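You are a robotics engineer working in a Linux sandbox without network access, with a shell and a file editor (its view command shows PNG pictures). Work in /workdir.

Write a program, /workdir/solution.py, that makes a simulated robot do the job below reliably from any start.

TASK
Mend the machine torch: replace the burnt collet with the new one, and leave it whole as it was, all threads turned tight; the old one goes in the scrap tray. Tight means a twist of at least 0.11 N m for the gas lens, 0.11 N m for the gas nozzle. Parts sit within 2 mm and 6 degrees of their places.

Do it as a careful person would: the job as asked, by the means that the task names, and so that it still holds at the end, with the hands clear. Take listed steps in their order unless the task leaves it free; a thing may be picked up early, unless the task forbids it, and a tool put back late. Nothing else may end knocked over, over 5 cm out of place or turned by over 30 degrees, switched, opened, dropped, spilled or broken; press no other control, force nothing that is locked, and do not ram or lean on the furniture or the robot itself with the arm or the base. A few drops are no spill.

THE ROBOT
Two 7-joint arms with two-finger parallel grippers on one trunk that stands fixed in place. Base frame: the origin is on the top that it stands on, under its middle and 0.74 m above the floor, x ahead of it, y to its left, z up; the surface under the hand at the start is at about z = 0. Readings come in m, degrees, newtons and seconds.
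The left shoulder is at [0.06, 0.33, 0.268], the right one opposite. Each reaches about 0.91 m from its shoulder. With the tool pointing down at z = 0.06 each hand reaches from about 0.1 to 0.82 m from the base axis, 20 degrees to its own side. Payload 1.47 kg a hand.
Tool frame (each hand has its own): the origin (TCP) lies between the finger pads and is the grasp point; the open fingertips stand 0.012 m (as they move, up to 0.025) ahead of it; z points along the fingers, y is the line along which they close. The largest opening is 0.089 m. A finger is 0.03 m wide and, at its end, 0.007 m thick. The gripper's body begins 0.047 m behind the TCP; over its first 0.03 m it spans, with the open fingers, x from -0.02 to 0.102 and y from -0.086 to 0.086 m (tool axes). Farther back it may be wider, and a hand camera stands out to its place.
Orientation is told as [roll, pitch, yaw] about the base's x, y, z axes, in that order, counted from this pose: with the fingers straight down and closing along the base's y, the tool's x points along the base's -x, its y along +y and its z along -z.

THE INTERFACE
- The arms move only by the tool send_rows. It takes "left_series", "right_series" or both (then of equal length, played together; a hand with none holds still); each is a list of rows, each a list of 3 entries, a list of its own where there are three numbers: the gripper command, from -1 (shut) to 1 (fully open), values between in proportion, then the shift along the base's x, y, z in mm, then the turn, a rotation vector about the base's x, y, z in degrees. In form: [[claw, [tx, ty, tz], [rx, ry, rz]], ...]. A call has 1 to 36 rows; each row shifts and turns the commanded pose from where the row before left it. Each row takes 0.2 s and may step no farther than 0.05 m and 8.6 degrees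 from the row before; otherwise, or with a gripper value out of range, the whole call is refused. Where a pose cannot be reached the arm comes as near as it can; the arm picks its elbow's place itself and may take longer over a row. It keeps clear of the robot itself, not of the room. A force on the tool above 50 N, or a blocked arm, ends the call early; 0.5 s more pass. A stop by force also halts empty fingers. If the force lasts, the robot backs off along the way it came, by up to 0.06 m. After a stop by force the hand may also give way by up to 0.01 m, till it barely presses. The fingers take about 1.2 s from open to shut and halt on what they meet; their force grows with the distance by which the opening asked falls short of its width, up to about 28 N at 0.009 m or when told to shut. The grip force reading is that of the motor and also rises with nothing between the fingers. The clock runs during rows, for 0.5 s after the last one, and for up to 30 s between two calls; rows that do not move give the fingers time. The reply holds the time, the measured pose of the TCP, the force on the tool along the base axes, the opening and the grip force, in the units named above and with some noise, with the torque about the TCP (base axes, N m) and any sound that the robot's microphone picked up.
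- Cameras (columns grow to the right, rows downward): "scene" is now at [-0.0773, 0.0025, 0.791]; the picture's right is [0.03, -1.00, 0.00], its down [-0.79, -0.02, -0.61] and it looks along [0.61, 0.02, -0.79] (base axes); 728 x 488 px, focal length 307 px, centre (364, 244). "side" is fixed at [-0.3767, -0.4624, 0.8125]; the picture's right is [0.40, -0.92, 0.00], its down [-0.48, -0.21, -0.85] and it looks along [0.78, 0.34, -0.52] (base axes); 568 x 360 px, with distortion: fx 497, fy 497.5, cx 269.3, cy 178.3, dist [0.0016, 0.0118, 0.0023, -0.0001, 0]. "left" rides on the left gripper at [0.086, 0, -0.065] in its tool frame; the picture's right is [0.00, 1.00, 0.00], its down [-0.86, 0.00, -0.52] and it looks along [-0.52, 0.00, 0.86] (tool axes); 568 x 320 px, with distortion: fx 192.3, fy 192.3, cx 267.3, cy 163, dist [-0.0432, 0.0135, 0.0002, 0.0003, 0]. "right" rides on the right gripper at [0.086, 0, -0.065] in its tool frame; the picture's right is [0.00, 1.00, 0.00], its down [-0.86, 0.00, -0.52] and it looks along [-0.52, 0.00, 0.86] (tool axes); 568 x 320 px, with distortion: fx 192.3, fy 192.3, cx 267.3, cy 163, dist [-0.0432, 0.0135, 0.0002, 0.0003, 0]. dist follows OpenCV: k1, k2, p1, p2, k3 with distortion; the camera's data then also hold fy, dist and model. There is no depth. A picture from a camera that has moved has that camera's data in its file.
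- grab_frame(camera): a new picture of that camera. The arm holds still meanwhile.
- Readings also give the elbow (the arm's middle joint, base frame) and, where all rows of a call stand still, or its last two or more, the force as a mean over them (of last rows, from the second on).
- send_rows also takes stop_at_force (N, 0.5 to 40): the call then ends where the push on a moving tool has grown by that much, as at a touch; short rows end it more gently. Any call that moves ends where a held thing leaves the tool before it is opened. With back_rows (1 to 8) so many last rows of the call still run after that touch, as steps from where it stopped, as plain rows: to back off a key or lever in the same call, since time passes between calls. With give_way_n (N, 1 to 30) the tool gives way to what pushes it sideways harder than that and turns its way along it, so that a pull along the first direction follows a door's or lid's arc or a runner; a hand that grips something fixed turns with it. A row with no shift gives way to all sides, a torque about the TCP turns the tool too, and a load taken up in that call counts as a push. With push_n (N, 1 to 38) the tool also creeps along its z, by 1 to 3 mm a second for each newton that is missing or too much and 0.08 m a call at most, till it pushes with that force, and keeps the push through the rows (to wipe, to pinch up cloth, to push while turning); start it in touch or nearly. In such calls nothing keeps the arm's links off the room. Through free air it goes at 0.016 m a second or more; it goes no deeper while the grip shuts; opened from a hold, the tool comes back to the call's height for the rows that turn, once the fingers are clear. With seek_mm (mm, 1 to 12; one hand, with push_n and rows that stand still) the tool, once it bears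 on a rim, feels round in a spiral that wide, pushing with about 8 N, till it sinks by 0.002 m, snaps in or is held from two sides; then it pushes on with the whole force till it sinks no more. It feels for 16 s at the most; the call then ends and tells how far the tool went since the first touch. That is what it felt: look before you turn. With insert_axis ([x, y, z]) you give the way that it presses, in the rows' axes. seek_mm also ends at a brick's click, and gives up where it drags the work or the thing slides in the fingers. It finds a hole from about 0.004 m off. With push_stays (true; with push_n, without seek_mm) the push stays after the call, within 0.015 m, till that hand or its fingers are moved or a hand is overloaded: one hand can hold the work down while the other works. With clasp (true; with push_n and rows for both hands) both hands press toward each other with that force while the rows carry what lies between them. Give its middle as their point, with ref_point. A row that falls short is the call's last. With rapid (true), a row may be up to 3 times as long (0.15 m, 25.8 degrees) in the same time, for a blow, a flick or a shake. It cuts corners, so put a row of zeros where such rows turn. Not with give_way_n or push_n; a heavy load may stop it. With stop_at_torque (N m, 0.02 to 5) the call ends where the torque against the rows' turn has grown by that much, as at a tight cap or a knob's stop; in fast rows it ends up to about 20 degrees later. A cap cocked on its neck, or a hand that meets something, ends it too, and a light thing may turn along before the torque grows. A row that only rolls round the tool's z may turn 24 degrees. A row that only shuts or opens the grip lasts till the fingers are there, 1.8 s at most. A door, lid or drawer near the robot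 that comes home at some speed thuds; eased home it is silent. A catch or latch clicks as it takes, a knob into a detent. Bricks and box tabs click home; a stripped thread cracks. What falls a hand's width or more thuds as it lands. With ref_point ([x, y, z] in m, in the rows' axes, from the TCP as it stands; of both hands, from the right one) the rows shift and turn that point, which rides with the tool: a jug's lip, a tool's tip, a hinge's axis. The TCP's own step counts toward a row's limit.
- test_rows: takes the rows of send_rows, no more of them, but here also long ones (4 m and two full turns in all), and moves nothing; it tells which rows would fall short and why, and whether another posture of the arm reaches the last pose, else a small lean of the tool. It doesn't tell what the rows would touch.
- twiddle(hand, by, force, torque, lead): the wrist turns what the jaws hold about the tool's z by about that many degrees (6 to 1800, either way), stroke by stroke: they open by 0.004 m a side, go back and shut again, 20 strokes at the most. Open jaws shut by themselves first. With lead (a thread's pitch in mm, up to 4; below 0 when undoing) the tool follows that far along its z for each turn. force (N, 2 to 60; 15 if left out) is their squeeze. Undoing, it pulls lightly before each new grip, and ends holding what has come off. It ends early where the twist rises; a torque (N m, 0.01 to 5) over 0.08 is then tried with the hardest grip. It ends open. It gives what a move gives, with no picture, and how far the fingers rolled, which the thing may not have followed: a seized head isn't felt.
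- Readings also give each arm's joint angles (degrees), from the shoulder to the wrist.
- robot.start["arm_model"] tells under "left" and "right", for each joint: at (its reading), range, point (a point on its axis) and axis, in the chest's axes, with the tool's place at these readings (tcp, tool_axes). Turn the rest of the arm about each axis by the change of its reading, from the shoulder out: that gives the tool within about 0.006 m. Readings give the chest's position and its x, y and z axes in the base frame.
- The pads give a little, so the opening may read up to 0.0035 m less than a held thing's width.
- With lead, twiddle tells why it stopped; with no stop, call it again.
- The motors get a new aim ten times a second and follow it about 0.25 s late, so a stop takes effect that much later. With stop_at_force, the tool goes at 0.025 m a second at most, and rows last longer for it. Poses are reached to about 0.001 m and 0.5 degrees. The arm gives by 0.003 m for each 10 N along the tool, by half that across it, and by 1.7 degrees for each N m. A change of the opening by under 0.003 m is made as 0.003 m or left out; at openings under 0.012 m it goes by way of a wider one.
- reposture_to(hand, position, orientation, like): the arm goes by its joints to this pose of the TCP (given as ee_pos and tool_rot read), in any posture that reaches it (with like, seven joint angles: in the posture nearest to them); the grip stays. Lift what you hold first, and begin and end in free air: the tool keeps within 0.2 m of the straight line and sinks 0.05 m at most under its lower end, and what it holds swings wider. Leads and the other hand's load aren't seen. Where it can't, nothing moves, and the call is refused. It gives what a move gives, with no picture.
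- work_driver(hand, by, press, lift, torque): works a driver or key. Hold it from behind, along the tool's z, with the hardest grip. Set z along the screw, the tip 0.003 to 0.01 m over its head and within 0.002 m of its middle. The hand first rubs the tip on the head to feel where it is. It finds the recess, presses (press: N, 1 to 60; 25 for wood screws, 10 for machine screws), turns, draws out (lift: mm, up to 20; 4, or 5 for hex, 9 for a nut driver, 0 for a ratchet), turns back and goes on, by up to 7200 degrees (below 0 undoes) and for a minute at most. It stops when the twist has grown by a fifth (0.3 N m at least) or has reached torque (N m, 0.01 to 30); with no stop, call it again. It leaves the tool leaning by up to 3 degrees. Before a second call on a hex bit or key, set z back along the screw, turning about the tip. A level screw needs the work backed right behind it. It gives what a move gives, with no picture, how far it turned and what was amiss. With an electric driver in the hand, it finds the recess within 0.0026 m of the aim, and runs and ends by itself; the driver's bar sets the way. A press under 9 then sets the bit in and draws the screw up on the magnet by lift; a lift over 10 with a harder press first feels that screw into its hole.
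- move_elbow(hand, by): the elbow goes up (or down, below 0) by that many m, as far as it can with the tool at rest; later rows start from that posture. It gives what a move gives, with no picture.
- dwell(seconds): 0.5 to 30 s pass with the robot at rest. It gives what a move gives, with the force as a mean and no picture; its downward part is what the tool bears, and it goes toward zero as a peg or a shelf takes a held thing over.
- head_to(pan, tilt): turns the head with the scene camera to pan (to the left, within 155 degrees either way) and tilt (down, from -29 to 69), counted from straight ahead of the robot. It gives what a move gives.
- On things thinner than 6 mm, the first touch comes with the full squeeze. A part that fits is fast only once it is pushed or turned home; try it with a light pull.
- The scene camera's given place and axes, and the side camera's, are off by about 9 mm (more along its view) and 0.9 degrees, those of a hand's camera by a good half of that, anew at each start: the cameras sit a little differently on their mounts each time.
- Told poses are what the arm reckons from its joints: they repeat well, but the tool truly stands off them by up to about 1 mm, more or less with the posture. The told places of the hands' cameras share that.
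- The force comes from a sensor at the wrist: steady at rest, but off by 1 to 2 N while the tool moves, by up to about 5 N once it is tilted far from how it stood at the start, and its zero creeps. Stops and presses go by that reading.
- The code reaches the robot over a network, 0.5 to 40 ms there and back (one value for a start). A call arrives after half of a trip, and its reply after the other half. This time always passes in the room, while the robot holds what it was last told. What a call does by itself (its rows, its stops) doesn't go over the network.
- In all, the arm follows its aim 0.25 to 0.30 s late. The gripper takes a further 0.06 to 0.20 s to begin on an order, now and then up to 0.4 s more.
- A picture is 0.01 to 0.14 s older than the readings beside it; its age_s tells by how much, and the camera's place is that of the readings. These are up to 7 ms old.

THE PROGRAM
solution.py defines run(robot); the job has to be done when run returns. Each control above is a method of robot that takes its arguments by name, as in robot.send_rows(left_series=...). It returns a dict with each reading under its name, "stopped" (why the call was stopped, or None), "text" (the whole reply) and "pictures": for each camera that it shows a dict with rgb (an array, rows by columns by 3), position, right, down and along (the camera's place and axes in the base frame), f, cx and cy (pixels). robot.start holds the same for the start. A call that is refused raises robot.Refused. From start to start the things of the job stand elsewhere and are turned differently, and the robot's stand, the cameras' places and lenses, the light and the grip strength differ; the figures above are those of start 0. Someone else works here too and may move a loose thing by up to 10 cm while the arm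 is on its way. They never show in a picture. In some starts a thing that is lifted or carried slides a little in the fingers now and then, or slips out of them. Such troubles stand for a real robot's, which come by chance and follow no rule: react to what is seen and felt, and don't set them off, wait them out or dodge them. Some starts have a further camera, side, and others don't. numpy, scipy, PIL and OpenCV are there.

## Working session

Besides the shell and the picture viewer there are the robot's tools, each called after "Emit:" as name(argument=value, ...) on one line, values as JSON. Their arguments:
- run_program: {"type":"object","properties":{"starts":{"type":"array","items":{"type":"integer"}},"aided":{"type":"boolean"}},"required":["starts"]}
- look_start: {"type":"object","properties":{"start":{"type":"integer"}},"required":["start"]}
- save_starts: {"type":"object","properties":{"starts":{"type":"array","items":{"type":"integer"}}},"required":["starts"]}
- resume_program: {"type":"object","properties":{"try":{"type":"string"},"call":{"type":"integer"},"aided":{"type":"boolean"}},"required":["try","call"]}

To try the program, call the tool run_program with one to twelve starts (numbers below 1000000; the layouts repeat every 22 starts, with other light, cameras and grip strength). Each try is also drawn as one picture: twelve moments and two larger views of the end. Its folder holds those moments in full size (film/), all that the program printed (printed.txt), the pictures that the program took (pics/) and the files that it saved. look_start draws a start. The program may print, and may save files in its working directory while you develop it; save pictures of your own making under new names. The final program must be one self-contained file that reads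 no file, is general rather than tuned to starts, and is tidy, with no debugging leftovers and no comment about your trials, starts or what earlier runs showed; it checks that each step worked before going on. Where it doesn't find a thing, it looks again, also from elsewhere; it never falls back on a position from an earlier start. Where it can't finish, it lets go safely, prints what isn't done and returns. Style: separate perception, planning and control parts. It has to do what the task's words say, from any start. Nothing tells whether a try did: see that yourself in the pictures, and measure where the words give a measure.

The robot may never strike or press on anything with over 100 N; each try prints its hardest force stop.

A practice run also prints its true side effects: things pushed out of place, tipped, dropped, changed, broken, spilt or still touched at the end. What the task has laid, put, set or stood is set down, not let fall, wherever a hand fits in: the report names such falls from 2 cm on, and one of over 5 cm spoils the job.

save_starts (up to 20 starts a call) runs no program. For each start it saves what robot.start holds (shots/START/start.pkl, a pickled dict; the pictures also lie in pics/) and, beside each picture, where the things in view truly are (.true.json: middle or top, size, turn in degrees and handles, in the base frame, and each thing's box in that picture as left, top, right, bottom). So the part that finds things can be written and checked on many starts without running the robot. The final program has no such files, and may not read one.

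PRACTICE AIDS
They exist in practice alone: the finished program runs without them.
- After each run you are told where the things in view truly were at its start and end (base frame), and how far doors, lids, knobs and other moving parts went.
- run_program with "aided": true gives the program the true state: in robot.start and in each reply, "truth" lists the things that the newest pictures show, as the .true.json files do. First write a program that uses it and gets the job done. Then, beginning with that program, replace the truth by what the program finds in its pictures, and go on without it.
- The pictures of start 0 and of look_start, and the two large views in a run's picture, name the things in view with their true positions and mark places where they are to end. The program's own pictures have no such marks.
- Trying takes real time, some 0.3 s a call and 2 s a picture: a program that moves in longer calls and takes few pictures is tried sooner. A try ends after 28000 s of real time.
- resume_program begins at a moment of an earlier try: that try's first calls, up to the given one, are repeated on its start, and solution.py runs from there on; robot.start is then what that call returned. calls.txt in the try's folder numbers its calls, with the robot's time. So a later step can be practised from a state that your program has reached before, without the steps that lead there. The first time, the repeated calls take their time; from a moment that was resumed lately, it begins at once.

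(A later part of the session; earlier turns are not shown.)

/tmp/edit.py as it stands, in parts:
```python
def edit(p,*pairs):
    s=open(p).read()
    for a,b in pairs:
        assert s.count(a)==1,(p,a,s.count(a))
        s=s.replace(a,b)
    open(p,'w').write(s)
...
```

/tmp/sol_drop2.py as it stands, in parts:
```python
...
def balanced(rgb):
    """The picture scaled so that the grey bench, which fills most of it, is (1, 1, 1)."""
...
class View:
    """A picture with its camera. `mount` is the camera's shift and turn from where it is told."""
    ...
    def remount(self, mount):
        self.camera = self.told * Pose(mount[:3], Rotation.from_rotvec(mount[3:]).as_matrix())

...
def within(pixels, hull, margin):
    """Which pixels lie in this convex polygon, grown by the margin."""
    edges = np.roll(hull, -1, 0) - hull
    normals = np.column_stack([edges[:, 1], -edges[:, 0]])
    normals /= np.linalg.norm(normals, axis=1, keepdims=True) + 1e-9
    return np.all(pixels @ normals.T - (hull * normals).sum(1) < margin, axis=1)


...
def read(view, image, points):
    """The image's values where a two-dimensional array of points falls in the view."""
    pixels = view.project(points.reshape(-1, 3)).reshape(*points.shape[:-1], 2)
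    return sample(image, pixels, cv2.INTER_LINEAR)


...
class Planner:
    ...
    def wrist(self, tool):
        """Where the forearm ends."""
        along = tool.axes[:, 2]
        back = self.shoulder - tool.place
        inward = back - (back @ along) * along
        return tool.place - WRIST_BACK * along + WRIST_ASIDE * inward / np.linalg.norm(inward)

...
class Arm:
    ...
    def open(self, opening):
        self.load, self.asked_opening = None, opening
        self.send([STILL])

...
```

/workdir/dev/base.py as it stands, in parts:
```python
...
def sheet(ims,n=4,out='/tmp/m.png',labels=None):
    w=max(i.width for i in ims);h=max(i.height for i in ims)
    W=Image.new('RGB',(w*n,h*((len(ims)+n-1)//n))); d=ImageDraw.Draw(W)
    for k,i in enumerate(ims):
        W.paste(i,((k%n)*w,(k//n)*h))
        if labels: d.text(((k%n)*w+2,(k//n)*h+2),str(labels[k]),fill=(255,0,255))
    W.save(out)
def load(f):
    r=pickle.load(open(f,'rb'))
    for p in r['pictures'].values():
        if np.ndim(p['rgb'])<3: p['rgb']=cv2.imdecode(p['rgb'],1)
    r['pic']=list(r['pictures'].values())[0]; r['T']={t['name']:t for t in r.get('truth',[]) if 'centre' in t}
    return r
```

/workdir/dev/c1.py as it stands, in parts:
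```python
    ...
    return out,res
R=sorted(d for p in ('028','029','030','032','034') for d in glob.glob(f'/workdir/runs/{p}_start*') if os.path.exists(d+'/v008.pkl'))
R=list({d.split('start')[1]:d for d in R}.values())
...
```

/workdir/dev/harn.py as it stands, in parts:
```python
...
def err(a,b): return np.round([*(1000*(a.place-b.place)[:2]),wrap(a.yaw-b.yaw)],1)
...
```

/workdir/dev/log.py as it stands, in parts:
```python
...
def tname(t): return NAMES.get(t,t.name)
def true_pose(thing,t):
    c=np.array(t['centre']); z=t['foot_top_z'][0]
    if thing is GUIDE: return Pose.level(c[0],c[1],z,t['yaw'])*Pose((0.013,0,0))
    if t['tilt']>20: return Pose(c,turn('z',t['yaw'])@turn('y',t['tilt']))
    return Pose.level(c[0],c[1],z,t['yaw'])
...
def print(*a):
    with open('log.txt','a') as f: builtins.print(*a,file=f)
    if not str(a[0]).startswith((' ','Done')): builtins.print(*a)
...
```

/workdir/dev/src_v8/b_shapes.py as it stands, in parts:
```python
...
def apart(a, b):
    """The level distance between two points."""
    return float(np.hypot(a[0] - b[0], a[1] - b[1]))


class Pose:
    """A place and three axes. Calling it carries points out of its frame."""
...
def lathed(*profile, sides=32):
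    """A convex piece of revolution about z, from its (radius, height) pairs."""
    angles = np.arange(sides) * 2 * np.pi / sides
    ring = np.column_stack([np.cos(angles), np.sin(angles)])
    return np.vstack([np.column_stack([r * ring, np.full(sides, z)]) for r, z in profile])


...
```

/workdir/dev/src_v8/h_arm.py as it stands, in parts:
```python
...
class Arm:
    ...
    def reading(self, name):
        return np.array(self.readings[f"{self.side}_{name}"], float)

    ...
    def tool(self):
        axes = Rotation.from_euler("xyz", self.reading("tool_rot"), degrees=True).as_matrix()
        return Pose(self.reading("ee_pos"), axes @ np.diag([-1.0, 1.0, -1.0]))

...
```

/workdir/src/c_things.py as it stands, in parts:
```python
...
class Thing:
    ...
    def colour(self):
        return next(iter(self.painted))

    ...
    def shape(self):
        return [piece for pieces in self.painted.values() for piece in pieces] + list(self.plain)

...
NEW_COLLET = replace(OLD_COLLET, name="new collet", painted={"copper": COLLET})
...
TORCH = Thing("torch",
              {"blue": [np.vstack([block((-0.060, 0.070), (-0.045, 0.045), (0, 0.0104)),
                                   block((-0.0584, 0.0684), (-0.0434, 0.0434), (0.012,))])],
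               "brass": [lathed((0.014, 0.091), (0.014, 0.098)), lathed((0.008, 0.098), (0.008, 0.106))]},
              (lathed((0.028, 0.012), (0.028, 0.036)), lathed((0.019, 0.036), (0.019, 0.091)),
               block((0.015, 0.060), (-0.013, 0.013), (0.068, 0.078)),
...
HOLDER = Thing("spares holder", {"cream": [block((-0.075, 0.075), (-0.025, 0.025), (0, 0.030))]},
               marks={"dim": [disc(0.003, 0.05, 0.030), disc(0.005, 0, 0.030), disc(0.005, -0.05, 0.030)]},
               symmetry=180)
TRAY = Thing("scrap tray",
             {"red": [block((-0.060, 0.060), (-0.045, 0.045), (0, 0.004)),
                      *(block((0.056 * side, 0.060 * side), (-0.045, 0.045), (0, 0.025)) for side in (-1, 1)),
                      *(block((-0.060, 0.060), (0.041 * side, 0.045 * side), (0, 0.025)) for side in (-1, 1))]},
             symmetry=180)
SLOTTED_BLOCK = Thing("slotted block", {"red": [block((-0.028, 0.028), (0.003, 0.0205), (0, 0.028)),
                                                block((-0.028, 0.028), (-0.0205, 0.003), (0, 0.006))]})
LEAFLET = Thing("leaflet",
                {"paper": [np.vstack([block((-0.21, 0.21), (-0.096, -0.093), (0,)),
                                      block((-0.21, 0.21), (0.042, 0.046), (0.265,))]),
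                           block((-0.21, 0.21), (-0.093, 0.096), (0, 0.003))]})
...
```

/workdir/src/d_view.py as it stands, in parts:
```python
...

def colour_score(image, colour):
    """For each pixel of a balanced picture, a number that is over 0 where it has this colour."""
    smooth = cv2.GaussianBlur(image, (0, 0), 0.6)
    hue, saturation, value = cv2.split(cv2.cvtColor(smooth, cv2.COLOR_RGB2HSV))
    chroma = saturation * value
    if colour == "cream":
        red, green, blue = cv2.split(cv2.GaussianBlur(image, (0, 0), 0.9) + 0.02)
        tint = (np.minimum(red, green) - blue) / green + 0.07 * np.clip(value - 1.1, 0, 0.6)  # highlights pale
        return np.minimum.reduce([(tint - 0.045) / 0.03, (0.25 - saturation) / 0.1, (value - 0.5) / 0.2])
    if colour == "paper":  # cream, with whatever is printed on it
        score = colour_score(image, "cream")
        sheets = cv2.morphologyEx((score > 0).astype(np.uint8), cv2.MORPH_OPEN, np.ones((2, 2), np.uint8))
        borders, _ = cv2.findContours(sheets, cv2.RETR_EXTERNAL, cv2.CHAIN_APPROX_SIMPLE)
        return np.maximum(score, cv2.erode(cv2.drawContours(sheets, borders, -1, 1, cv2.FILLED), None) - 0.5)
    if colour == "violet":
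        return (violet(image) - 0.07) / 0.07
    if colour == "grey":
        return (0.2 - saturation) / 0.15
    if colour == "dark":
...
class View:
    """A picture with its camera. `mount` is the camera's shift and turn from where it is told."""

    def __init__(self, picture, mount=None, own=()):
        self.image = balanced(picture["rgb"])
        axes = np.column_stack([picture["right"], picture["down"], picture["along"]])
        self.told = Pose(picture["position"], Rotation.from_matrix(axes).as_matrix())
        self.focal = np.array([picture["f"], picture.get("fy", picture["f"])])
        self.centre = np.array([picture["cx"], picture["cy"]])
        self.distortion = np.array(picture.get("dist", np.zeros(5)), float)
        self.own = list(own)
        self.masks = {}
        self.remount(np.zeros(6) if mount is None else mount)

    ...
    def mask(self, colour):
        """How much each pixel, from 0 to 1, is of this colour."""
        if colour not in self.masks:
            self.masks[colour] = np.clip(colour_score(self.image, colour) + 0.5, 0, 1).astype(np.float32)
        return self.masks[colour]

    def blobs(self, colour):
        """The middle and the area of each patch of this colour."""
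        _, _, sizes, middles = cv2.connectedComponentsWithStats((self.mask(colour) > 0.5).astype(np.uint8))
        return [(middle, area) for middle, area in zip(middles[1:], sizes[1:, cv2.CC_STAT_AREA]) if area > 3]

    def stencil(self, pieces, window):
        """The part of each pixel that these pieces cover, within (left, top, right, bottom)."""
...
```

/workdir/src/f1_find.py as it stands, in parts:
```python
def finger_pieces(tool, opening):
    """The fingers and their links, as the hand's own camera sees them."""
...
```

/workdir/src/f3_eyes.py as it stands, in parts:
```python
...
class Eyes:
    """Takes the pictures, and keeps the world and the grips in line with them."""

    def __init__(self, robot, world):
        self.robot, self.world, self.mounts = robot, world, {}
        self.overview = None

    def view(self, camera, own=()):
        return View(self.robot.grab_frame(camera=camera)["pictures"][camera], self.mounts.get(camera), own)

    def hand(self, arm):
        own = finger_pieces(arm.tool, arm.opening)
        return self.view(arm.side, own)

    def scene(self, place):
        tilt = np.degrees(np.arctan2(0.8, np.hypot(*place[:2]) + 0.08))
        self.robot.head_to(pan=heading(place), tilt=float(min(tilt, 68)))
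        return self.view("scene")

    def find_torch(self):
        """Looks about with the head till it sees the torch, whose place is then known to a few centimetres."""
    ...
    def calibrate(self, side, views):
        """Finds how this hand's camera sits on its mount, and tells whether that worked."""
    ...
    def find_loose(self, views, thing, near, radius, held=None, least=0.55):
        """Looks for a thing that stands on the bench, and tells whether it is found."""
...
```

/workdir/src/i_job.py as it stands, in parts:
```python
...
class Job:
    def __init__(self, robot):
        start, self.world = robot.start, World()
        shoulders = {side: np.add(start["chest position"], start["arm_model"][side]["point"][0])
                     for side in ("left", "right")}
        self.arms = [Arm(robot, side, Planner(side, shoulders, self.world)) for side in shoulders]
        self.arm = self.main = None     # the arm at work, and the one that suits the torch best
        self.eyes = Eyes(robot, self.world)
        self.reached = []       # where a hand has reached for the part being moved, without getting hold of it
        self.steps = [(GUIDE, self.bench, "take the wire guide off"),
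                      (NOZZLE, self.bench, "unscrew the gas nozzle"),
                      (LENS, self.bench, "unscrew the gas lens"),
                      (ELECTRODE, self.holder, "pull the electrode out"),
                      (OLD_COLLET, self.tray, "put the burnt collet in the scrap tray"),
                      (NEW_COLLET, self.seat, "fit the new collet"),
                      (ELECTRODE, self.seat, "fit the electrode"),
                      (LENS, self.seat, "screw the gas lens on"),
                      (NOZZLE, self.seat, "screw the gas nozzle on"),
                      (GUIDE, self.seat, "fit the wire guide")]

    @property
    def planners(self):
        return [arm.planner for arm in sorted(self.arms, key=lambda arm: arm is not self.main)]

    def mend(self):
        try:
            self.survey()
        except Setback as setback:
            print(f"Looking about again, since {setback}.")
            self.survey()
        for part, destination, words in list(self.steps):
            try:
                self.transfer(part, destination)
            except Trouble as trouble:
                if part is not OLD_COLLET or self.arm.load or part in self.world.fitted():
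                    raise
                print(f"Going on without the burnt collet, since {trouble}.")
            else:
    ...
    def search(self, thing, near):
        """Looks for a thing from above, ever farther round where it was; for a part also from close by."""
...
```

View /tmp/m.png

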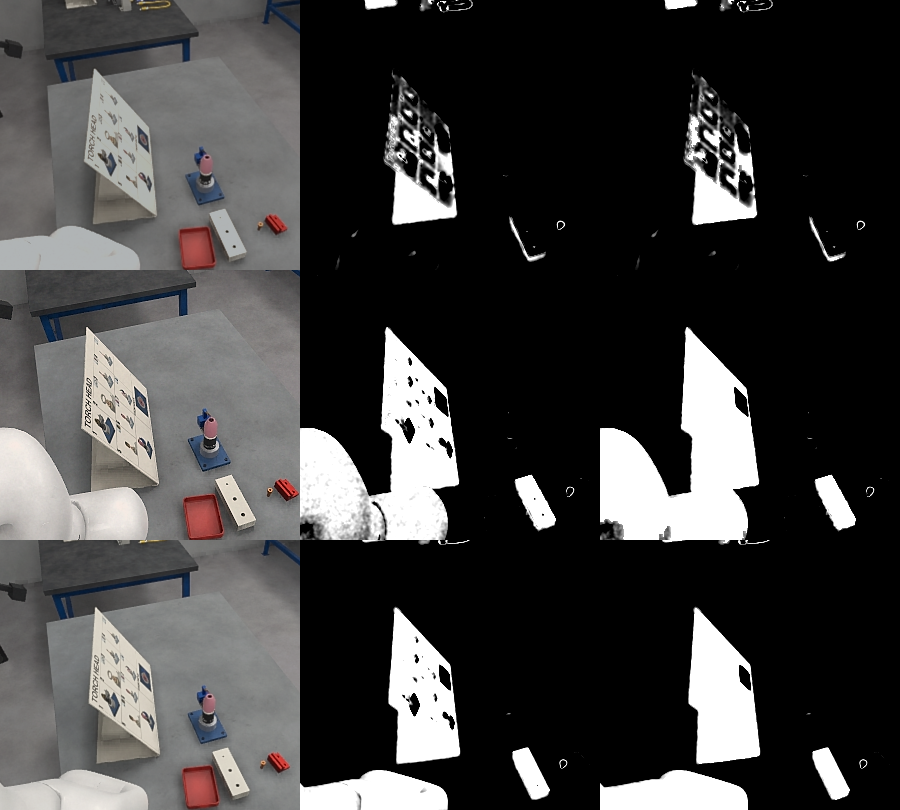

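```bash
cd /workdir && ls -d runs/*/ | wc -l; ls runs/*/v002.pkl | wc -l; echo; for f in runs/0[23]*/log.txt; do a=$(awk '/calibrate True/{f=1} f&&/find_loose (True|False) leaflet/{print $3; exit}' $f); b=$(grep -m1 -E "find_loose (True|False) leaflet" $f | awk '{print $3}'); echo "$b $a"; done | sort | uniq -c; grep -l "find_loose False leaflet" runs/0[23]*/log.txt | tr '\n' ' '; echo; grep -h "find_loose False" runs/0[23]*/log.txt | sed -E 's/ cpu.*//; s/ at .*//' | sort | uniq -c; cat src/e_fit.py | head -60; du -sh runs; df -h /workdir | tail -1
```

```text
213
195

      2 False False
    154 True True
runs/039_start493499/log.txt runs/039_start515763/log.txt 
      8    * find_loose False gas lens
      2    * find_loose False gas nozzle
      4    * find_loose False leaflet
     43    * find_loose False new collet
      2    * find_loose False scrap tray
     12    * find_loose False slotted block
      4    * find_loose False spares holder
     33    * find_loose False wire guide
def pieces_of(things):
    return [piece for thing, pose in things.items() for piece in placed(thing.shape, pose)]


def patches_of(thing):
    """Its (colour, pieces) pairs, with the flat marks last."""
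    return [*thing.painted.items(), *thing.marks.items()]


def hiding(view, piece, others):
    """Those of the other pieces that may hide some of this one from the camera, which is above them all."""
    away = (piece.mean(0) - view.camera.place) * (1, 1, 0)
    low, high, far = piece.min(0), piece.max(0), (piece @ away).max()

    def enclosed(other):
        return np.all(other.max(0) < high - 0.002) and np.all(other.min(0)[:2] > low[:2] + 0.002)

    return [other for other in others
            if other[:, 2].max() > low[2] + 0.0005 and (other @ away).min() < far and not enclosed(other)]


def uncovered(view, cuts, covers, window):
    """These (piece, stencil) pairs, less what the covers hide of each."""
    return [(piece, cut * (1 - view.stencil(hiding(view, piece, covers), window))) for piece, cut in cuts]


def unlike(thing, pieces, pose):
    """The thing's pieces other than these, placed."""
    return placed([piece for piece in thing.shape if not any(piece is own for own in pieces)], pose)


def likeness(view, thing, pose, others, slack=0.0):
    """How well the thing's colours fill its silhouette and end there, within `slack` of this pose.

    Returns the likeness from 0 to 1, the weight that it deserves, and where the thing fits best.
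    """
    middle = pose(thing.middle)
    depth = view.depth(middle)
    reach = int(np.ceil(slack * view.focal[0] / max(depth, 0.05)))
    frame = view.window(placed(thing.shape, pose), 4, whole=True)
    if frame is None or not view.covers(view.project(middle)[0], -reach - 10):
        return 0.0, 0.0, pose
    wide = np.add(frame, (-reach, -reach, reach, reach))
    inside = crop(np.ones(view.image.shape[:2], np.float32), wide)
    neighbours = [piece for other in others.items() for piece in view.showing(*other, wide)]
    scores, weights = [], []
    for colour, pieces in patches_of(thing):
        alike = [piece for other, at in others.items() for piece in placed(other.painted.get(colour, ()), at)]
        free = inside * (1 - view.stencil(view.own + alike, wide))
        whole = [(piece, view.stencil([piece], frame)) for piece in placed(pieces, pose)]
        whole = uncovered(view, whole, unlike(thing, pieces, pose), frame)
        drawn = np.max([cut for _, cut in uncovered(view, whole, neighbours, frame)], axis=0)
        around, seen = cv2.dilate(drawn, np.ones((7, 7), np.uint8)), crop(view.mask(colour), wide) * free
        shared, due, found = (cv2.matchTemplate(a, b, cv2.TM_CCORR)
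                              for a, b in ((seen, drawn), (free, drawn), (seen, around)))
        scores.append(shared / (due + found - shared + 1.0))
        weights.append(np.sqrt(np.clip(due, 0, 400)) * (1.0 if not weights else 0.5))
        if len(weights) == 1:
            shown = due / (np.max([cut for _, cut in whole], axis=0).sum() + 1e-6)
    total = np.sum(weights, axis=0) + 1e-6
7.2G	runs
/dev/vda        252G  8.8G   73G  11% /
```

```bash
cd /workdir && sed -n 60,140p src/e_fit.py; cat > dev/l2.py <<'E'
exec(open('/workdir/dev/harn.py').read())
rows=[]
seen=set()
for d in sorted(glob.glob('/workdir/runs/0*_start*'))[::-1]:
    s=d.split('start')[1]
    if s in seen or not os.path.exists(d+'/v005.pkl'): continue
    seen.add(s); row=[int(s)]
    for k in (2,5):
        r=load(f'{d}/v{k:03d}.pkl'); rgb=np.asarray(r['pic']['rgb'],float); b=balanced(rgb)
        g=(rgb.reshape(-1,3).mean(0)/b.reshape(-1,3).mean(0))
        row+=[g.mean(),g[0]/g[1],g[2]/g[1]]
    rows.append(row)
rows=np.array(rows); print(len(rows))
for c,n in enumerate(['scene grey','r/g','b/g','hand grey','r/g','b/g'],1):
    print(n,np.round(np.percentile(rows[:,c],[0,2,10,50,90,98,100]),2), rows[np.argsort(rows[:,c])[-3:],0].astype(int), rows[np.argsort(rows[:,c])[:3],0].astype(int))
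E
OMP_NUM_THREADS=1 python3 dev/l2.py; cat dev/base.py
```

```text
    total = np.sum(weights, axis=0) + 1e-6
    score = np.sum(np.multiply(scores, weights), axis=0) / total
    offsets = np.hypot(*(np.indices(score.shape) - reach)) / max(reach, 1)
    row, column = np.unravel_index(np.argmax(score * np.minimum(2 * shown, 1) - 0.05 * offsets), score.shape)
    best = view.lift(view.project(middle) + (column - reach, row - reach), middle[2])[0]
    weight = weights[0][row, column] / 20 * np.clip(2 * shown[row, column] - 0.4, 0, 1)
    return float(score[row, column]), float(weight), pose.shifted(best - middle)


def within(pixels, hull, margin):
    """Which pixels lie in this convex polygon, grown by the margin."""
    edges = np.roll(hull, -1, 0) - hull
    normals = np.column_stack([edges[:, 1], -edges[:, 0]])
    normals /= np.linalg.norm(normals, axis=1, keepdims=True) + 1e-9
    return np.all(pixels @ normals.T - (hull * normals).sum(1) < margin, axis=1)


def hull_of(view, piece):
    pixels = view.project(piece)
    order = cv2.convexHull(pixels.astype(np.float32), returnPoints=False)[:, 0]
    return order, pixels[order]


def outline(view, shape, pose, others):
    """Points on the shape's visible outline, in its own frame, and their normals in the picture."""
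    pieces = placed(shape, pose)
    if view.window(pieces, 0) is None:
        return np.zeros((0, 3)), np.zeros((0, 2))
    hulls = [hull_of(view, piece) for piece in pieces]
    points, normals = [], []
    for piece, there, (order, hull) in zip(shape, pieces, hulls):
        edges = np.roll(hull, -1, 0) - hull
        lengths = np.linalg.norm(edges, axis=1) + 1e-9
        ends = np.cumsum(lengths)
        stations = np.arange(0.5, ends[-1], max(1.0, ends[-1] / 160))
        k = np.searchsorted(ends, stations)
        share = (1 - (ends[k] - stations) / lengths[k])[:, None]
        spots = piece[order[k]] * (1 - share) + piece[np.roll(order, -1)[k]] * share
        facing = np.column_stack([edges[k, 1], -edges[k, 0]]) / lengths[k, None]
        pixels = view.project(pose(spots))
        shown = view.covers(pixels, 4)
        for _, other in hulls:
            if other is not hull:
                shown &= ~within(pixels + 0.7 * facing, other, 0.0)
        for cover in hiding(view, there, others) + view.own:
            if view.window([cover], 2) is not None:
                shown &= ~within(pixels + facing, hull_of(view, cover)[1], 1.0)
        points.append(spots[shown])
        normals.append(facing[shown])
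    return np.vstack(points), np.vstack(normals)


def edge_offsets(view, colour, pixels, normals, reach):
    """How far along each normal the colour's edge lies, and whether there is one."""
    steps = np.arange(-reach - 2.0, reach + 2.01, 0.25)
    lines = pixels[:, None] + steps[:, None] * normals[:, None]
    strength = sample(view.mask(colour), lines)
    if reach > 2:
        profile, least = strength, 0.3
    else:
        colours = sample(view.image, lines)
        contrast = colours[:, np.abs(steps + 2) < 1].mean(1) - colours[:, np.abs(steps - 2) < 1].mean(1)
        contrast /= np.linalg.norm(contrast, axis=1, keepdims=True) + 1e-6
        profile, least = (colours * contrast[:, None]).sum(2), 0.08
    fall = profile[:, :-6] - profile[:, 6:]
    middles = steps[3:-3]
    best = np.argmax(fall * (np.abs(middles) <= reach) * (1 - 0.4 * (middles / reach) ** 2), axis=1)
    best = np.clip(best, 1, len(middles) - 2)
    rows = np.arange(len(best))
    before, peak, after = fall[rows, best - 1], fall[rows, best], fall[rows, best + 1]
    nudge = np.clip(0.5 * (before - after) / np.minimum(before - 2 * peak + after, -1e-6), -1, 1)
    inside = strength[rows, np.maximum(best - 4, 0)]
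    return middles[best] + 0.25 * nudge, (peak > least) & (inside > 0.3)


def fit_outline(views, thing, pose_from, spread, others, reaches, mount_from=None):
    """The unknowns that lay a thing's outline on the edges in the views, and the share of it that found one.

    `pose_from` makes the thing's pose from the unknowns, and `mount_from` the cameras' mount;
    `spread` is how far each unknown may stray from zero.
    """
158
scene grey [110.   115.27 124.13 134.02 146.99 159.02 170.66] [   616    803 515763] [820 317 822]
r/g [0.88 0.92 0.95 0.99 1.03 1.06 1.11] [   705    223 666160] [510 614 412]
b/g [0.96 0.98 1.   1.02 1.05 1.07 1.12] [504 614 510] [666160    821    223]
hand grey [105.   116.66 128.67 144.66 157.87 168.52 183.34] [411 237 601] [503 401 530]
r/g [0.9  0.92 0.94 0.98 1.01 1.03 1.08] [671054    703    606] [528 415 306]
b/g [0.97 0.98 0.99 1.03 1.06 1.07 1.11] [     1 797838    820] [606 223 703]
import pickle,glob,json,os,time
_src=''.join(open(f).read() for f in sorted(glob.glob('/workdir/src/*.py')))
exec(compile(_src,'solution','exec'))
from PIL import Image,ImageDraw
np.set_printoptions(precision=4,suppress=True,linewidth=200)
def V(f,cal=None,own=()):
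    r=pickle.load(open(f,'rb')); return View(list(r['pictures'].values())[0],cal,own)
def overlay(v,items,win=None,s=4,margin=15):
    if win is None: win=v.window([p for sh,po,_ in items for p in placed(sh,po)],margin)
    im=Image.fromarray(np.clip(crop(v.image,win)*120,0,255).astype('uint8')); im=im.resize((im.width*s,im.height*s),Image.BICUBIC); d=ImageDraw.Draw(im)
    for sh,po,hid in items:
        pts,_=outline(v,sh,po,hid)
        if len(pts):
            for u,w in (v.project(po(pts))-win[:2]+0.5)*s: d.point([u,w],fill=(0,255,0)); d.point([u-1,w],fill=(0,255,0))
    return im
def sheet(ims,n=4,out='/tmp/m.png',labels=None):
    w=max(i.width for i in ims);h=max(i.height for i in ims)
    W=Image.new('RGB',(w*n,h*((len(ims)+n-1)//n))); d=ImageDraw.Draw(W)
    for k,i in enumerate(ims):
        W.paste(i,((k%n)*w,(k//n)*h))
        if labels: d.text(((k%n)*w+2,(k//n)*h+2),str(labels[k]),fill=(255,0,255))
    W.save(out)
def load(f):
    r=pickle.load(open(f,'rb'))
    for p in r['pictures'].values():
        if np.ndim(p['rgb'])<3: p['rgb']=cv2.imdecode(p['rgb'],1)
    r['pic']=list(r['pictures'].values())[0]; r['T']={t['name']:t for t in r.get('truth',[]) if 'centre' in t}
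    return r
```

```bash
cd /workdir && python3 -c "
import pickle
r=pickle.load(open('runs/039_start493499/v002.pkl','rb')); print(r.keys())
r=pickle.load(open('runs/039_start493499/v001.pkl','rb')); print({k:v for k,v in r.items() if 'elbow' in k or 'ee_pos' in k})"; sed -n '/# ---- hooks/,$p' dev/log.py | head -70; sed -n '/^class World/,$p' src/c_things.py; grep -h "find_loose True leaflet" runs/03*/log.txt | python3 -c "
import sys,re,numpy as np
E=[]
for l in sys.stdin:
    m=re.search(r'yaw ([-0-9.]+).*ERR \[([^\]]*)\] tyaw ([-0-9.]+)',l)
    if m: e=list(map(float,m[2].split())); E.append((np.hypot(*e[:2]),abs((float(m[1])-float(m[3])+180)%360-180)))
print(len(E),np.percentile(E,[50,90,99,100],axis=0).T)"
```

```text
dict_keys(['stopped', 'text', 'taken', 'truth', 'pictures', 'world', 'mounts', 'tag'])
{}
# ---- hooks
import builtins
def print(*a):
    with open('log.txt','a') as f: builtins.print(*a,file=f)
    if not str(a[0]).startswith((' ','Done')): builtins.print(*a)
DEV=dict(n=0,seen={},truth={},job=None)
def _mid(thing,pose):
    c=np.vstack(thing.shape); return pose((c.min(0)+c.max(0))/2)
def _off(thing,pose):
    t=DEV['seen'].get(tname(thing))
    lean=np.round(np.degrees(np.arccos(np.clip(pose.axes[2,2],-1,1))),1)
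    s=f'{thing.name} at {pose.place} yaw {pose.yaw:.1f} lean {lean}'
    if thing is TORCH:
        t=DEV['seen'].get('insulator ring')
        return s+(f' ERR {np.round(1000*(pose.place-t["centre"])[:2],1)}' if t else '')
    return s+(f' ERR {np.round(1000*(_mid(thing,pose)-t["centre"]),1)} tyaw {t["yaw"]} ttilt {t["tilt"]}' if t else '')
_init=Job.__init__
def init(self,robot):
    _init(self,robot); DEV['job']=self
    grab=robot.grab_frame
    class R:
        def __getattr__(s,k): return getattr(robot,k)
        def grab_frame(s,camera):
            r=grab(camera=camera); DEV['n']+=1; job=DEV['job']
            DEV['seen']={t['name']:t for t in r.get('truth',[]) if 'centre' in t}
            arm=next((a for a in job.arms if a.side==camera),None)
            for n,t in DEV['seen'].items():
                o=DEV['truth'].get(n)
                if o and n not in DEV.get('touched',()) and np.abs(np.subtract(o['centre'],t['centre'])).max()>0.003: print('   MOVED',n,o['centre'],t['centre'],t['yaw'],t['tilt'])
            DEV['truth'].update(DEV['seen']); DEV['touched']={tname(a.load) for a in job.arms if a.load}
            extra=dict(world={t.name:(p.place,p.axes) for t,p in job.world.items()},mounts=dict(job.eyes.mounts))
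            if arm: extra.update(tool=(arm.tool.place,arm.tool.axes),opening=arm.opening,load=arm.load and arm.load.name,grip=arm.load and (arm.grip.place,arm.grip.axes))
            q=dict(r); q['pictures']={k:dict(v,rgb=cv2.imencode('.png',np.asarray(v['rgb']))[1]) for k,v in r['pictures'].items()}
            tag=traceback.extract_stack()[-4].name
            pickle.dump(dict(q,**extra,tag=tag),open('v%03d.pkl'%DEV['n'],'wb')); print('   v%03d'%DEV['n'],camera,tag)
            return r
    self.eyes.robot=R()
Job.__init__=init
def _wrap(name,which):
    f=getattr(Eyes,name)
    def g(self,*a,**k):
        t0=time.process_time(); r=f(self,*a,**k); th=which(a)
        if name=='check_grip': d=_off(a[0].load,a[0].tool*a[0].grip)
        else: d=_off(th,self.world[th]) if th in self.world else th.name
        print('   *',name,r,d,'cpu %.1f'%(time.process_time()-t0)); return r
    setattr(Eyes,name,g)
for _n,_w in dict(find_torch=lambda a:TORCH,calibrate=lambda a:TORCH,find_loose=lambda a:a[1],find_part=lambda a:a[1],refine=lambda a:a[1],measure_lean=lambda a:ELECTRODE,check_grip=lambda a:None).items(): _wrap(_n,_w)
_misses=Eyes.misses
def misses(self,view,thing,held=None):
    r=_misses(self,view,thing,held)
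    if r: print('   * MISSES',_off(thing,self.world[thing]))
    return r
Eyes.misses=misses
_send=Arm.send
def send(self,moves,**o):
    try: return _send(self,moves,**o)
    finally:
        if self.load: DEV.setdefault('touched',set()).add(tname(self.load))
        l=self.readings;h=self.side; st=traceback.extract_stack()
        extra=' | '.join(x for x in l['text'].split('\n') if not x.startswith(('clock','left_','right_','chest','head','left joints','right joints')))
        print('     ',h[0],'/'.join(f.name for f in st[-4:-1]),len(moves),'t',l['clock'],'p',l[h+'_ee_pos'],'e',np.round(1000*(self.tool.place-self.aim.place),1),'r',l[h+'_tool_rot'],'F',l[h+'_force'],'Tz',l[h+'_wrist_torque'][2],'w',l[h+'_width'],'j',[int(a) for a in l[h+'_joint angles']],extra[:400])
Arm.send=send
_fk=Eyes.follow_knocks
def follow_knocks(self,views,lost,spot):
    t0=time.process_time(); before=dict(self.world); _fk(self,views,lost,spot)
    for th in (TRAY,HOLDER,SLOTTED_BLOCK,LEAFLET):
        if th in before and self.world[th] is not before[th]: print('   * KNOCK',_off(th,before[th]),'->',_off(th,self.world[th]))
Eyes.follow_knocks=follow_knocks
class World(dict):
    """The pose of each thing that is not in a hand."""

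    def without(self, *things):
        return {thing: pose for thing, pose in self.items() if thing not in things}

    def seat(self, part):
        return self[TORCH] * Pose(part.seat)

    def small_hole(self):
        """The electrode's pose in the holder."""
        return self[HOLDER] * Pose((0.05, 0, HOLDER.height - HOLE_DEPTH))

    def sockets(self, part):
        """The poses in which the torch or the holder may hold this part."""
        return [self.seat(part), *([self.seat(part).raised(part.thread)] if part.thread else []),
                *([self.small_hole()] if part is ELECTRODE else [])]

    def bearer(self, place):
        """The thing that this place lies in or over; None for the bare bench."""
        for thing in (TORCH, HOLDER, TRAY):
            if thing in self and np.all(np.abs(self[thing].inverse()(place) - thing.shape[0].mean(0))[:2]
                                        < np.ptp(thing.shape[0], axis=0)[:2] / 2):
                return thing
        return None

    def socket(self, pose):
        """The thing that holds a part with this pose on a seat or in a hole; None if the part is loose."""
        bearer, height = self.bearer(pose.place), pose.place[2]
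        if bearer is TORCH:
            held = height > 0.05 and min(apart(pose.place, self.seat(part).place) for part in (LENS, GUIDE)) < 0.006
        else:
            held = bearer is HOLDER and height < 0.02
        return bearer if held and upright(pose) else None

    def riders(self, thing):
        return [part for part, pose in self.items() if isinstance(part, Part) and self.bearer(pose.place) is thing]

    def fitted(self):
        """The parts that sit on the torch, with their poses in its frame."""
        return {part: self[TORCH].inverse() * self[part] for part in self.riders(TORCH) if self.socket(self[part])}

    def move(self, thing, pose):
        """Notes a thing's new pose; the parts that it bears go with it."""
        for part in self.riders(thing):
            self[part] = pose * self[thing].inverse() * self[part]
        self[thing] = pose


93 [[ 4.90917508  9.40861169 14.90780499 15.15585695]
 [ 0.6         1.78        2.432       2.8       ]]
```

```bash
cd /workdir && cp -r src dev/src_v9 && python3 - <<'E'
exec(open('/workdir/dev/edit.py').read())
edit('/workdir/src/d_view.py',
('''def colour_score(image, colour):
    """For each pixel of a balanced picture, a number that is over 0 where it has this colour."""
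''','''def colour_score(image, glare, colour):
    """For each pixel of a balanced picture, a number that is over 0 where it has this colour.

    `glare` is 1 where the picture is too bright to show a tint.
    """
'''),
('''        return np.minimum.reduce([(tint - 0.045) / 0.03, (0.25 - saturation) / 0.1, (value - 0.5) / 0.2])
''','''        return np.minimum.reduce([(tint + 0.08 * glare - 0.045) / 0.03, (0.25 - saturation) / 0.1, (value - 0.5) / 0.2])
'''),
('''colour_score(image, "cream")''','''colour_score(image, glare, "cream")'''),
('''        self.image = balanced(picture["rgb"])
''','''        self.image = balanced(picture["rgb"])
        self.glare = cv2.GaussianBlur(np.float32(np.max(picture["rgb"], axis=2) > 248), (0, 0), 0.9)
'''),
('''np.clip(colour_score(self.image, colour) + 0.5, 0, 1).astype(np.float32)''','''np.float32(np.clip(colour_score(self.image, self.glare, colour) + 0.5, 0, 1))'''),
('''        _, _, sizes, middles = cv2.connectedComponentsWithStats((self.mask(colour) > 0.5).astype(np.uint8))
''','''        shown = self.mask(colour) * (1 - self.stencil(self.own, (0, 0, *self.image.shape[1::-1])))
        _, _, sizes, middles = cv2.connectedComponentsWithStats((shown > 0.5).astype(np.uint8))
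'''),
('''    """A picture with its camera. `mount` is the camera's shift and turn from where it is told."""
''','''    """A picture with its camera.

    `mount` is the camera's shift and turn from where it is told, and `own` are the robot's pieces before it.
    """
'''))
E
grep -n "colour_score\|\.blobs(" src/*.py | grep -v "^src/d_view"; sed -n 1,200p src/b_shapes.py | grep -n "def "; python3 -c "
import pickle
s=pickle.load(open('shots/0/start.pkl','rb')); m=s['arm_model']['left']
import numpy as np
for k in m: print(k,np.round(m[k],3).tolist() if k!='text' else m[k])"
```

```text
src/f1_find.py:26:        for pixel, area in view.blobs(thing.colour):
8:def turn(axis, degrees):
17:def wrap(degrees):
21:def heading(vector):
25:def apart(a, b):
33:    def __init__(self, place=(0.0, 0.0, 0.0), axes=None):
38:    def level(cls, x, y, z=0.0, yaw=0.0):
41:    def __call__(self, points):
44:    def __mul__(self, other):
47:    def inverse(self):
50:    def shifted(self, shift):
53:    def raised(self, height):
57:    def yaw(self):
61:def angle(a, b):
65:def swung(a, b):
71:def upright(pose):
75:def block(xs, ys, zs):
80:def lathed(*profile, sides=32):
87:def rod(start, end, radius):
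95:def placed(shape, pose):
at [38.21, -14.95, -2.76, 99.92, -0.58, 95.0, -144.3]
range [[-175.0, 175.0], [-116.0, 118.0], [-175.0, 175.0], [-3.0, 181.0], [-175.0, 175.0], [-95.0, 178.0], [-175.0, 175.0]]
point [[0.06, 0.33, 0.0], [0.06, 0.33, 0.0], [0.001, 0.377, 0.283], [0.042, 0.347, 0.297], [0.315, 0.154, 0.404], [0.315, 0.154, 0.404], [0.377, 0.11, 0.307]]
axis [[0.0, 0.0, -1.0], [0.618, 0.786, 0.0], [0.203, -0.16, -0.966], [0.581, 0.814, -0.012], [-0.811, 0.578, -0.087], [0.581, 0.814, -0.002], [0.001, 0.002, 1.0]]Traceback (most recent call last):
  File "<string>", line 5, in <module>
    for k in m: print(k,np.round(m[k],3).tolist() if k!='text' else m[k])
                        ~~~~~~~~^^^^^^^^
    return _wrapfunc(a, 'round', decimals=decimals, out=out)
    return _wrapit(obj, method, *args, **kwds)
    result = getattr(arr, method)(*args, **kwds)
numpy._core._exceptions._UFuncOutputCastingError: Cannot cast ufunc 'multiply' output from dtype('float64') to dtype('bool') with casting rule 'same_kind'
```

```bash
cd /workdir && sed -n 72,100p src/b_shapes.py; python3 - <<'E'
exec(open('/workdir/dev/edit.py').read())
edit('/workdir/src/h_arm.py',
('''    @property
    def held(self):
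''','''    @property
    def links(self):
        """Convex pieces that the arm stays within."""
        shoulder, ball = self.planner.shoulder, lathed((0.05, -0.085), (0.1, -0.03), (0.1, 0.03), (0.05, 0.085), sides=8)
        joints = [shoulder * (1, 1, 0.3), shoulder, self.reading("elbow"), self.planner.wrist(self.tool), self.tool.place]
        return [np.vstack([start + ball, end + ball]) for start, end in zip(joints, joints[1:])]

    @property
    def held(self):
'''))
edit('/workdir/src/f3_eyes.py',
('''    def __init__(self, robot, world):
        self.robot, self.world, self.mounts = robot, world, {}
''','''    def __init__(self, robot, world, arms):
        self.robot, self.world, self.arms, self.mounts = robot, world, arms, {}
'''),
('''    def view(self, camera, own=()):''','''    def view(self, camera, own):'''),
('''        own = finger_pieces(arm.tool, arm.opening)
        return self.view(arm.side, own)
''','''        return self.view(arm.side, finger_pieces(arm.tool, arm.opening))
'''),
('''self.view("scene")''','''self.view("scene", [link for arm in self.arms for link in arm.links])'''))
edit('/workdir/src/i_job.py',('Eyes(robot, self.world)','Eyes(robot, self.world, self.arms)'))
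E
cat > dev/surv.py <<'E'
# offline survey on saved views, with altered exposure
exec(open('/workdir/dev/harn.py').read())
import re
START=pickle.load(open('/workdir/shots/0/start.pkl','rb'))
def elbow(side,j):
    m=START['arm_model'][side]; p=np.array(m['point'][3],float)
    for k in (2,1,0):
        R=Rotation.from_rotvec(np.radians(j[k]-m['at'][k])*np.array(m['axis'][k])); p=R.apply(p-m['point'][k])+m['point'][k]
    return p+START['chest position']
def alter(pic,grey,cast):
    if grey is None: return pic
    rgb=np.asarray(pic['rgb'],np.float32); b=balanced(rgb); g=rgb.reshape(-1,3).mean(0)/b.reshape(-1,3).mean(0)
    return dict(pic,rgb=np.clip(np.round(rgb*grey*np.array(cast)/g),0,255).astype('uint8'))
class Fake:
    def __init__(s,d,grey=None,cast=(1,1,1)):
        s.d,s.k,s.grey,s.cast,s.start=d,0,grey,cast,START; s.T={}
    def head_to(s,**k): pass
    def grab_frame(s,camera):
        s.k+=1; r=load(f'{s.d}/v{s.k:03d}.pkl'); s.r=r; s.T.update(r['T'])
        return dict(pictures={camera:alter(r['pictures'][camera],s.grey,s.cast)})
def setup(d,grey=None,cast=(1,1,1)):
    f=Fake(d,grey,cast); job=Job(f)
    for l in open(d+'/log.txt'):
        if 'v001' in l: break
        m=re.match(r' +([lr]) .* p (\[.*?\]) .* r (\[.*?\]) .* j (\[.*?\])',l)
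        if m:
            arm=job.arms[m[1]=='r']; j=np.array(eval(m[4]))
            arm.readings={**START,arm.side+'_ee_pos':eval(m[2]),arm.side+'_tool_rot':eval(m[3]),arm.side+'_elbow':elbow(arm.side,j+0.5*np.sign(j))}
    return f,job
def survey(d,grey=None,cast=(1,1,1)):
    f,job=setup(d,grey,cast); e,W=job.eyes,job.world; out=[]
    try: e.find_torch()
    except Exception as x: return ['NO TORCH '+repr(x)[:50]]
    views=[]
    for k in range(f.k+1,f.k+6):
        r=load(f'{d}/v{k:03d}.pkl'); side=list(r['pictures'])[0]; f.T.update(r['T'])
        views.append(View(alter(r['pic'],grey,cast),None,finger_pieces(Pose(*r['tool']),r['opening'])))
    if not e.calibrate(side,views): return ['NO CAL']
    for v in views: v.remount(e.mounts[side])
    views=[e.overview,*views]; torch=W[TORCH].place
    e.find_loose(views[:1],LEAFLET,torch,0.7)
    for th in (TRAY,HOLDER,SLOTTED_BLOCK,NEW_COLLET): e.find_loose(views,th,torch,0.5)
    for th in (LEAFLET,TRAY,HOLDER,SLOTTED_BLOCK,NEW_COLLET):
        if th not in W: out.append('no '+th.name); continue
        t=f.T.get(tname(th))
        if t:
            x=err(W[th],true_pose(th,t)); x[2]=abs((x[2]+th.symmetry/2)%th.symmetry-th.symmetry/2) if th.symmetry else 0
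            if np.hypot(*x[:2])>(20 if th is LEAFLET else 8) or x[2]>5: out.append(f'{th.name} off {x}')
    t=f.T.get('insulator ring')
    if t and apart(torch,t['centre'])>0.003: out.append(f'torch off {np.round(1000*(torch-t["centre"])[:2],1)}')
    return out
def runs():
    seen={}
    for d in sorted(glob.glob('/workdir/runs/0[2-9]*_start*')):
        if os.path.exists(d+'/v008.pkl') and os.path.exists(d+'/log.txt') and 'v001' in open(d+'/log.txt').read(3000) and d>'/workdir/runs/026': seen[d.split('start')[1]]=d
    return list(seen.values())
E
cat > dev/l3.py <<'E'
exec(open('/workdir/dev/surv.py').read())
ims=[]
for r in sys.argv[1:]:
    f,job=setup('/workdir/runs/'+r); job.eyes.scene(np.zeros(3)); v=job.eyes.scene(np.zeros(3))
    own=v.stencil(v.own,(0,0,728,488)); m=v.mask('paper')
    a=np.clip(v.image*120,0,255); a[...,1]*=1-0.4*own; a[...,2]*=1-0.6*m
    ims.append(Image.fromarray(a.astype('uint8')).resize((546,366)))
sheet(ims,3)
print(len(runs()))
E
OMP_NUM_THREADS=1 python3 dev/l3.py 039_start515763 039_start493499 038_start362137 039_start844331 039_start282934 039_start46226
```

```text
    return pose.axes[2, 2] > 0.9


def block(xs, ys, zs):
    """The corners of a box. Every shape is a list of such convex pieces."""
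    return np.array([(x, y, z) for x in xs for y in ys for z in zs], float)


def lathed(*profile, sides=32):
    """A convex piece of revolution about z, from its (radius, height) pairs."""
    angles = np.arange(sides) * 2 * np.pi / sides
    ring = np.column_stack([np.cos(angles), np.sin(angles)])
    return np.vstack([np.column_stack([r * ring, np.full(sides, z)]) for r, z in profile])


def rod(start, end, radius):
    """A round bar between two points of the x-z plane."""
    (x0, z0), (x1, z1) = start, end
    length = np.hypot(x1 - x0, z1 - z0)
    lean = np.degrees(np.arctan2(x1 - x0, z1 - z0))
    return Pose((x0, 0, z0), turn("y", lean))(lathed((radius, 0), (radius, length), sides=12))


def placed(shape, pose):
    return [pose(piece) for piece in shape]


108
```

View /tmp/m.png

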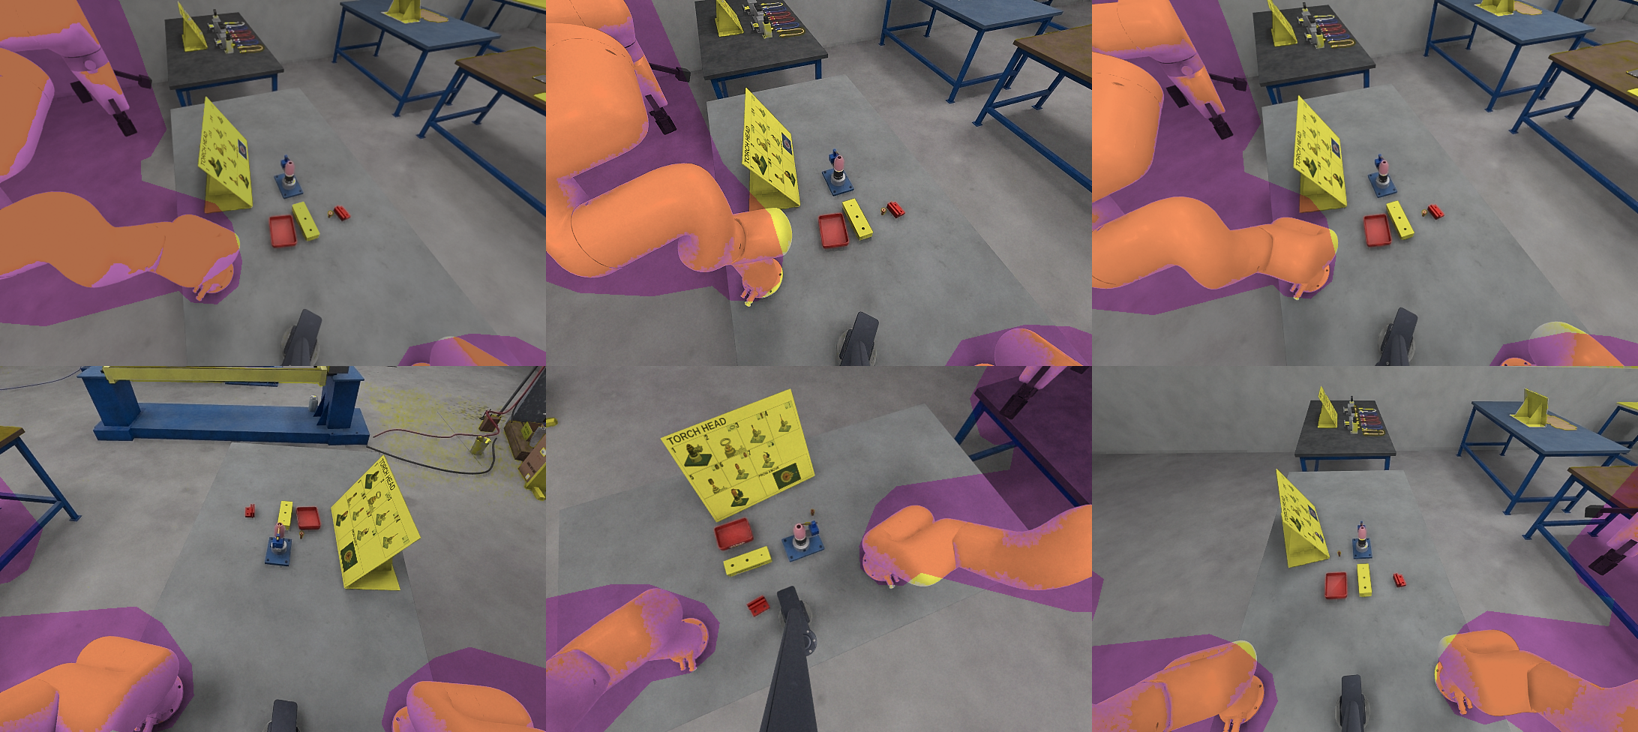

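```bash
cd /workdir && cat > dev/l4.py <<'E'
exec(open('/workdir/dev/surv.py').read())
half=int(sys.argv[1]); mode=sys.argv[2]
V=[(185,(1.09,1,.96)),(185,(.88,1,1.12)),(100,(1.09,1,.96)),(100,(.88,1,1.12)),(195,(1,1,1))]
for i,d in enumerate(runs()):
    if i%2!=half: continue
    g,c=(None,(1,1,1)) if mode=='n' else V[(i//2+int(mode))%5]
    try: o=survey(d,g,c)
    except Exception as x: o=['EXC '+repr(x)[:80]]
    print(d.split('/')[-1],g,c,o,flush=True)
E
for h in 0 1; do OMP_NUM_THREADS=1 python3 dev/l4.py $h 0 > /tmp/l4_x$h.txt 2>&1 & done; sleep 575; cat /tmp/l4_x?.txt | wc -l; grep -hv "\[\]" /tmp/l4_x?.txt | cut -c1-160
```

```text
82
027_start500 185 (1.09, 1, 0.96) ['leaflet off [-320.8 -774.8  170.8]']
027_start510 185 (1.09, 1, 0.96) ['leaflet off [-405.5 -752.   158.4]', 'no spares holder']
028_start609 185 (1.09, 1, 0.96) ['no leaflet', 'no spares holder']
029_start619 185 (1.09, 1, 0.96) ['leaflet off [-349.3 -775.8  176. ]', 'no spares holder']
032_start709 185 (1.09, 1, 0.96) ['no leaflet', 'no spares holder']
035_start801 185 (1.09, 1, 0.96) ['no leaflet', 'no spares holder']
035_start811 185 (1.09, 1, 0.96) ['no leaflet', 'spares holder off [-209.1  292.8   48.7]']
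036_start821 185 (1.09, 1, 0.96) ['no leaflet', 'no spares holder']
026_start503 185 (1.09, 1, 0.96) ['no leaflet', 'no spares holder']
028_start600 185 (1.09, 1, 0.96) ['no leaflet', 'no spares holder']
028_start610 185 (1.09, 1, 0.96) ['no leaflet', 'no spares holder']
029_start616 100 (0.88, 1, 1.12) ['leaflet off [-1.  14.5  5.4]']
034_start700 185 (1.09, 1, 0.96) ['no leaflet', 'no spares holder']
034_start710 185 (1.09, 1, 0.96) ['leaflet off [-384.7 -786.7  175.5]', 'no spares holder']
035_start802 185 (1.09, 1, 0.96) ['no leaflet', 'no spares holder']
036_start812 185 (1.09, 1, 0.96) ['leaflet off [-456.  -828.9   87.9]', 'no spares holder']
036_start822 185 (1.09, 1, 0.96) ['leaflet off [-499.3 -746.4   73.4]', 'no spares holder']
037_start571565 185 (1.09, 1, 0.96) ['no leaflet', 'no spares holder']
```

```bash
cd /workdir && cat > dev/l5.py <<'E'
exec(open('/workdir/dev/surv.py').read())
ims=[]
g,c=eval(sys.argv[1])
for r in sys.argv[2:]:
    f,job=setup('/workdir/runs/'+r,g,c); job.eyes.scene(np.zeros(3)); v=job.eyes.scene(np.zeros(3))
    r5=load(f'/workdir/runs/{r}/v005.pkl'); h=View(alter(r5['pic'],g,c))
    for w in (v,h):
        a=np.clip(w.image*150,0,255); a[...,1]*=1-0.6*w.glare; a[...,2]*=1-0.6*w.mask('cream')
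        ims.append(Image.fromarray(a.astype('uint8')).resize((455,305)))
    print(np.percentile(v.image[...,0],[50,90,99]))
sheet(ims,4)
E
OMP_NUM_THREADS=1 python3 dev/l5.py "185,(1.09,1,.96)" 027_start510 028_start609 035_start811 036_start822
```

```text
[0.9541 1.1697 1.1697]
[0.9951 1.2379 1.2379]
[1.     1.2439 1.2439]
[0.9667 1.2143 1.2143]
```

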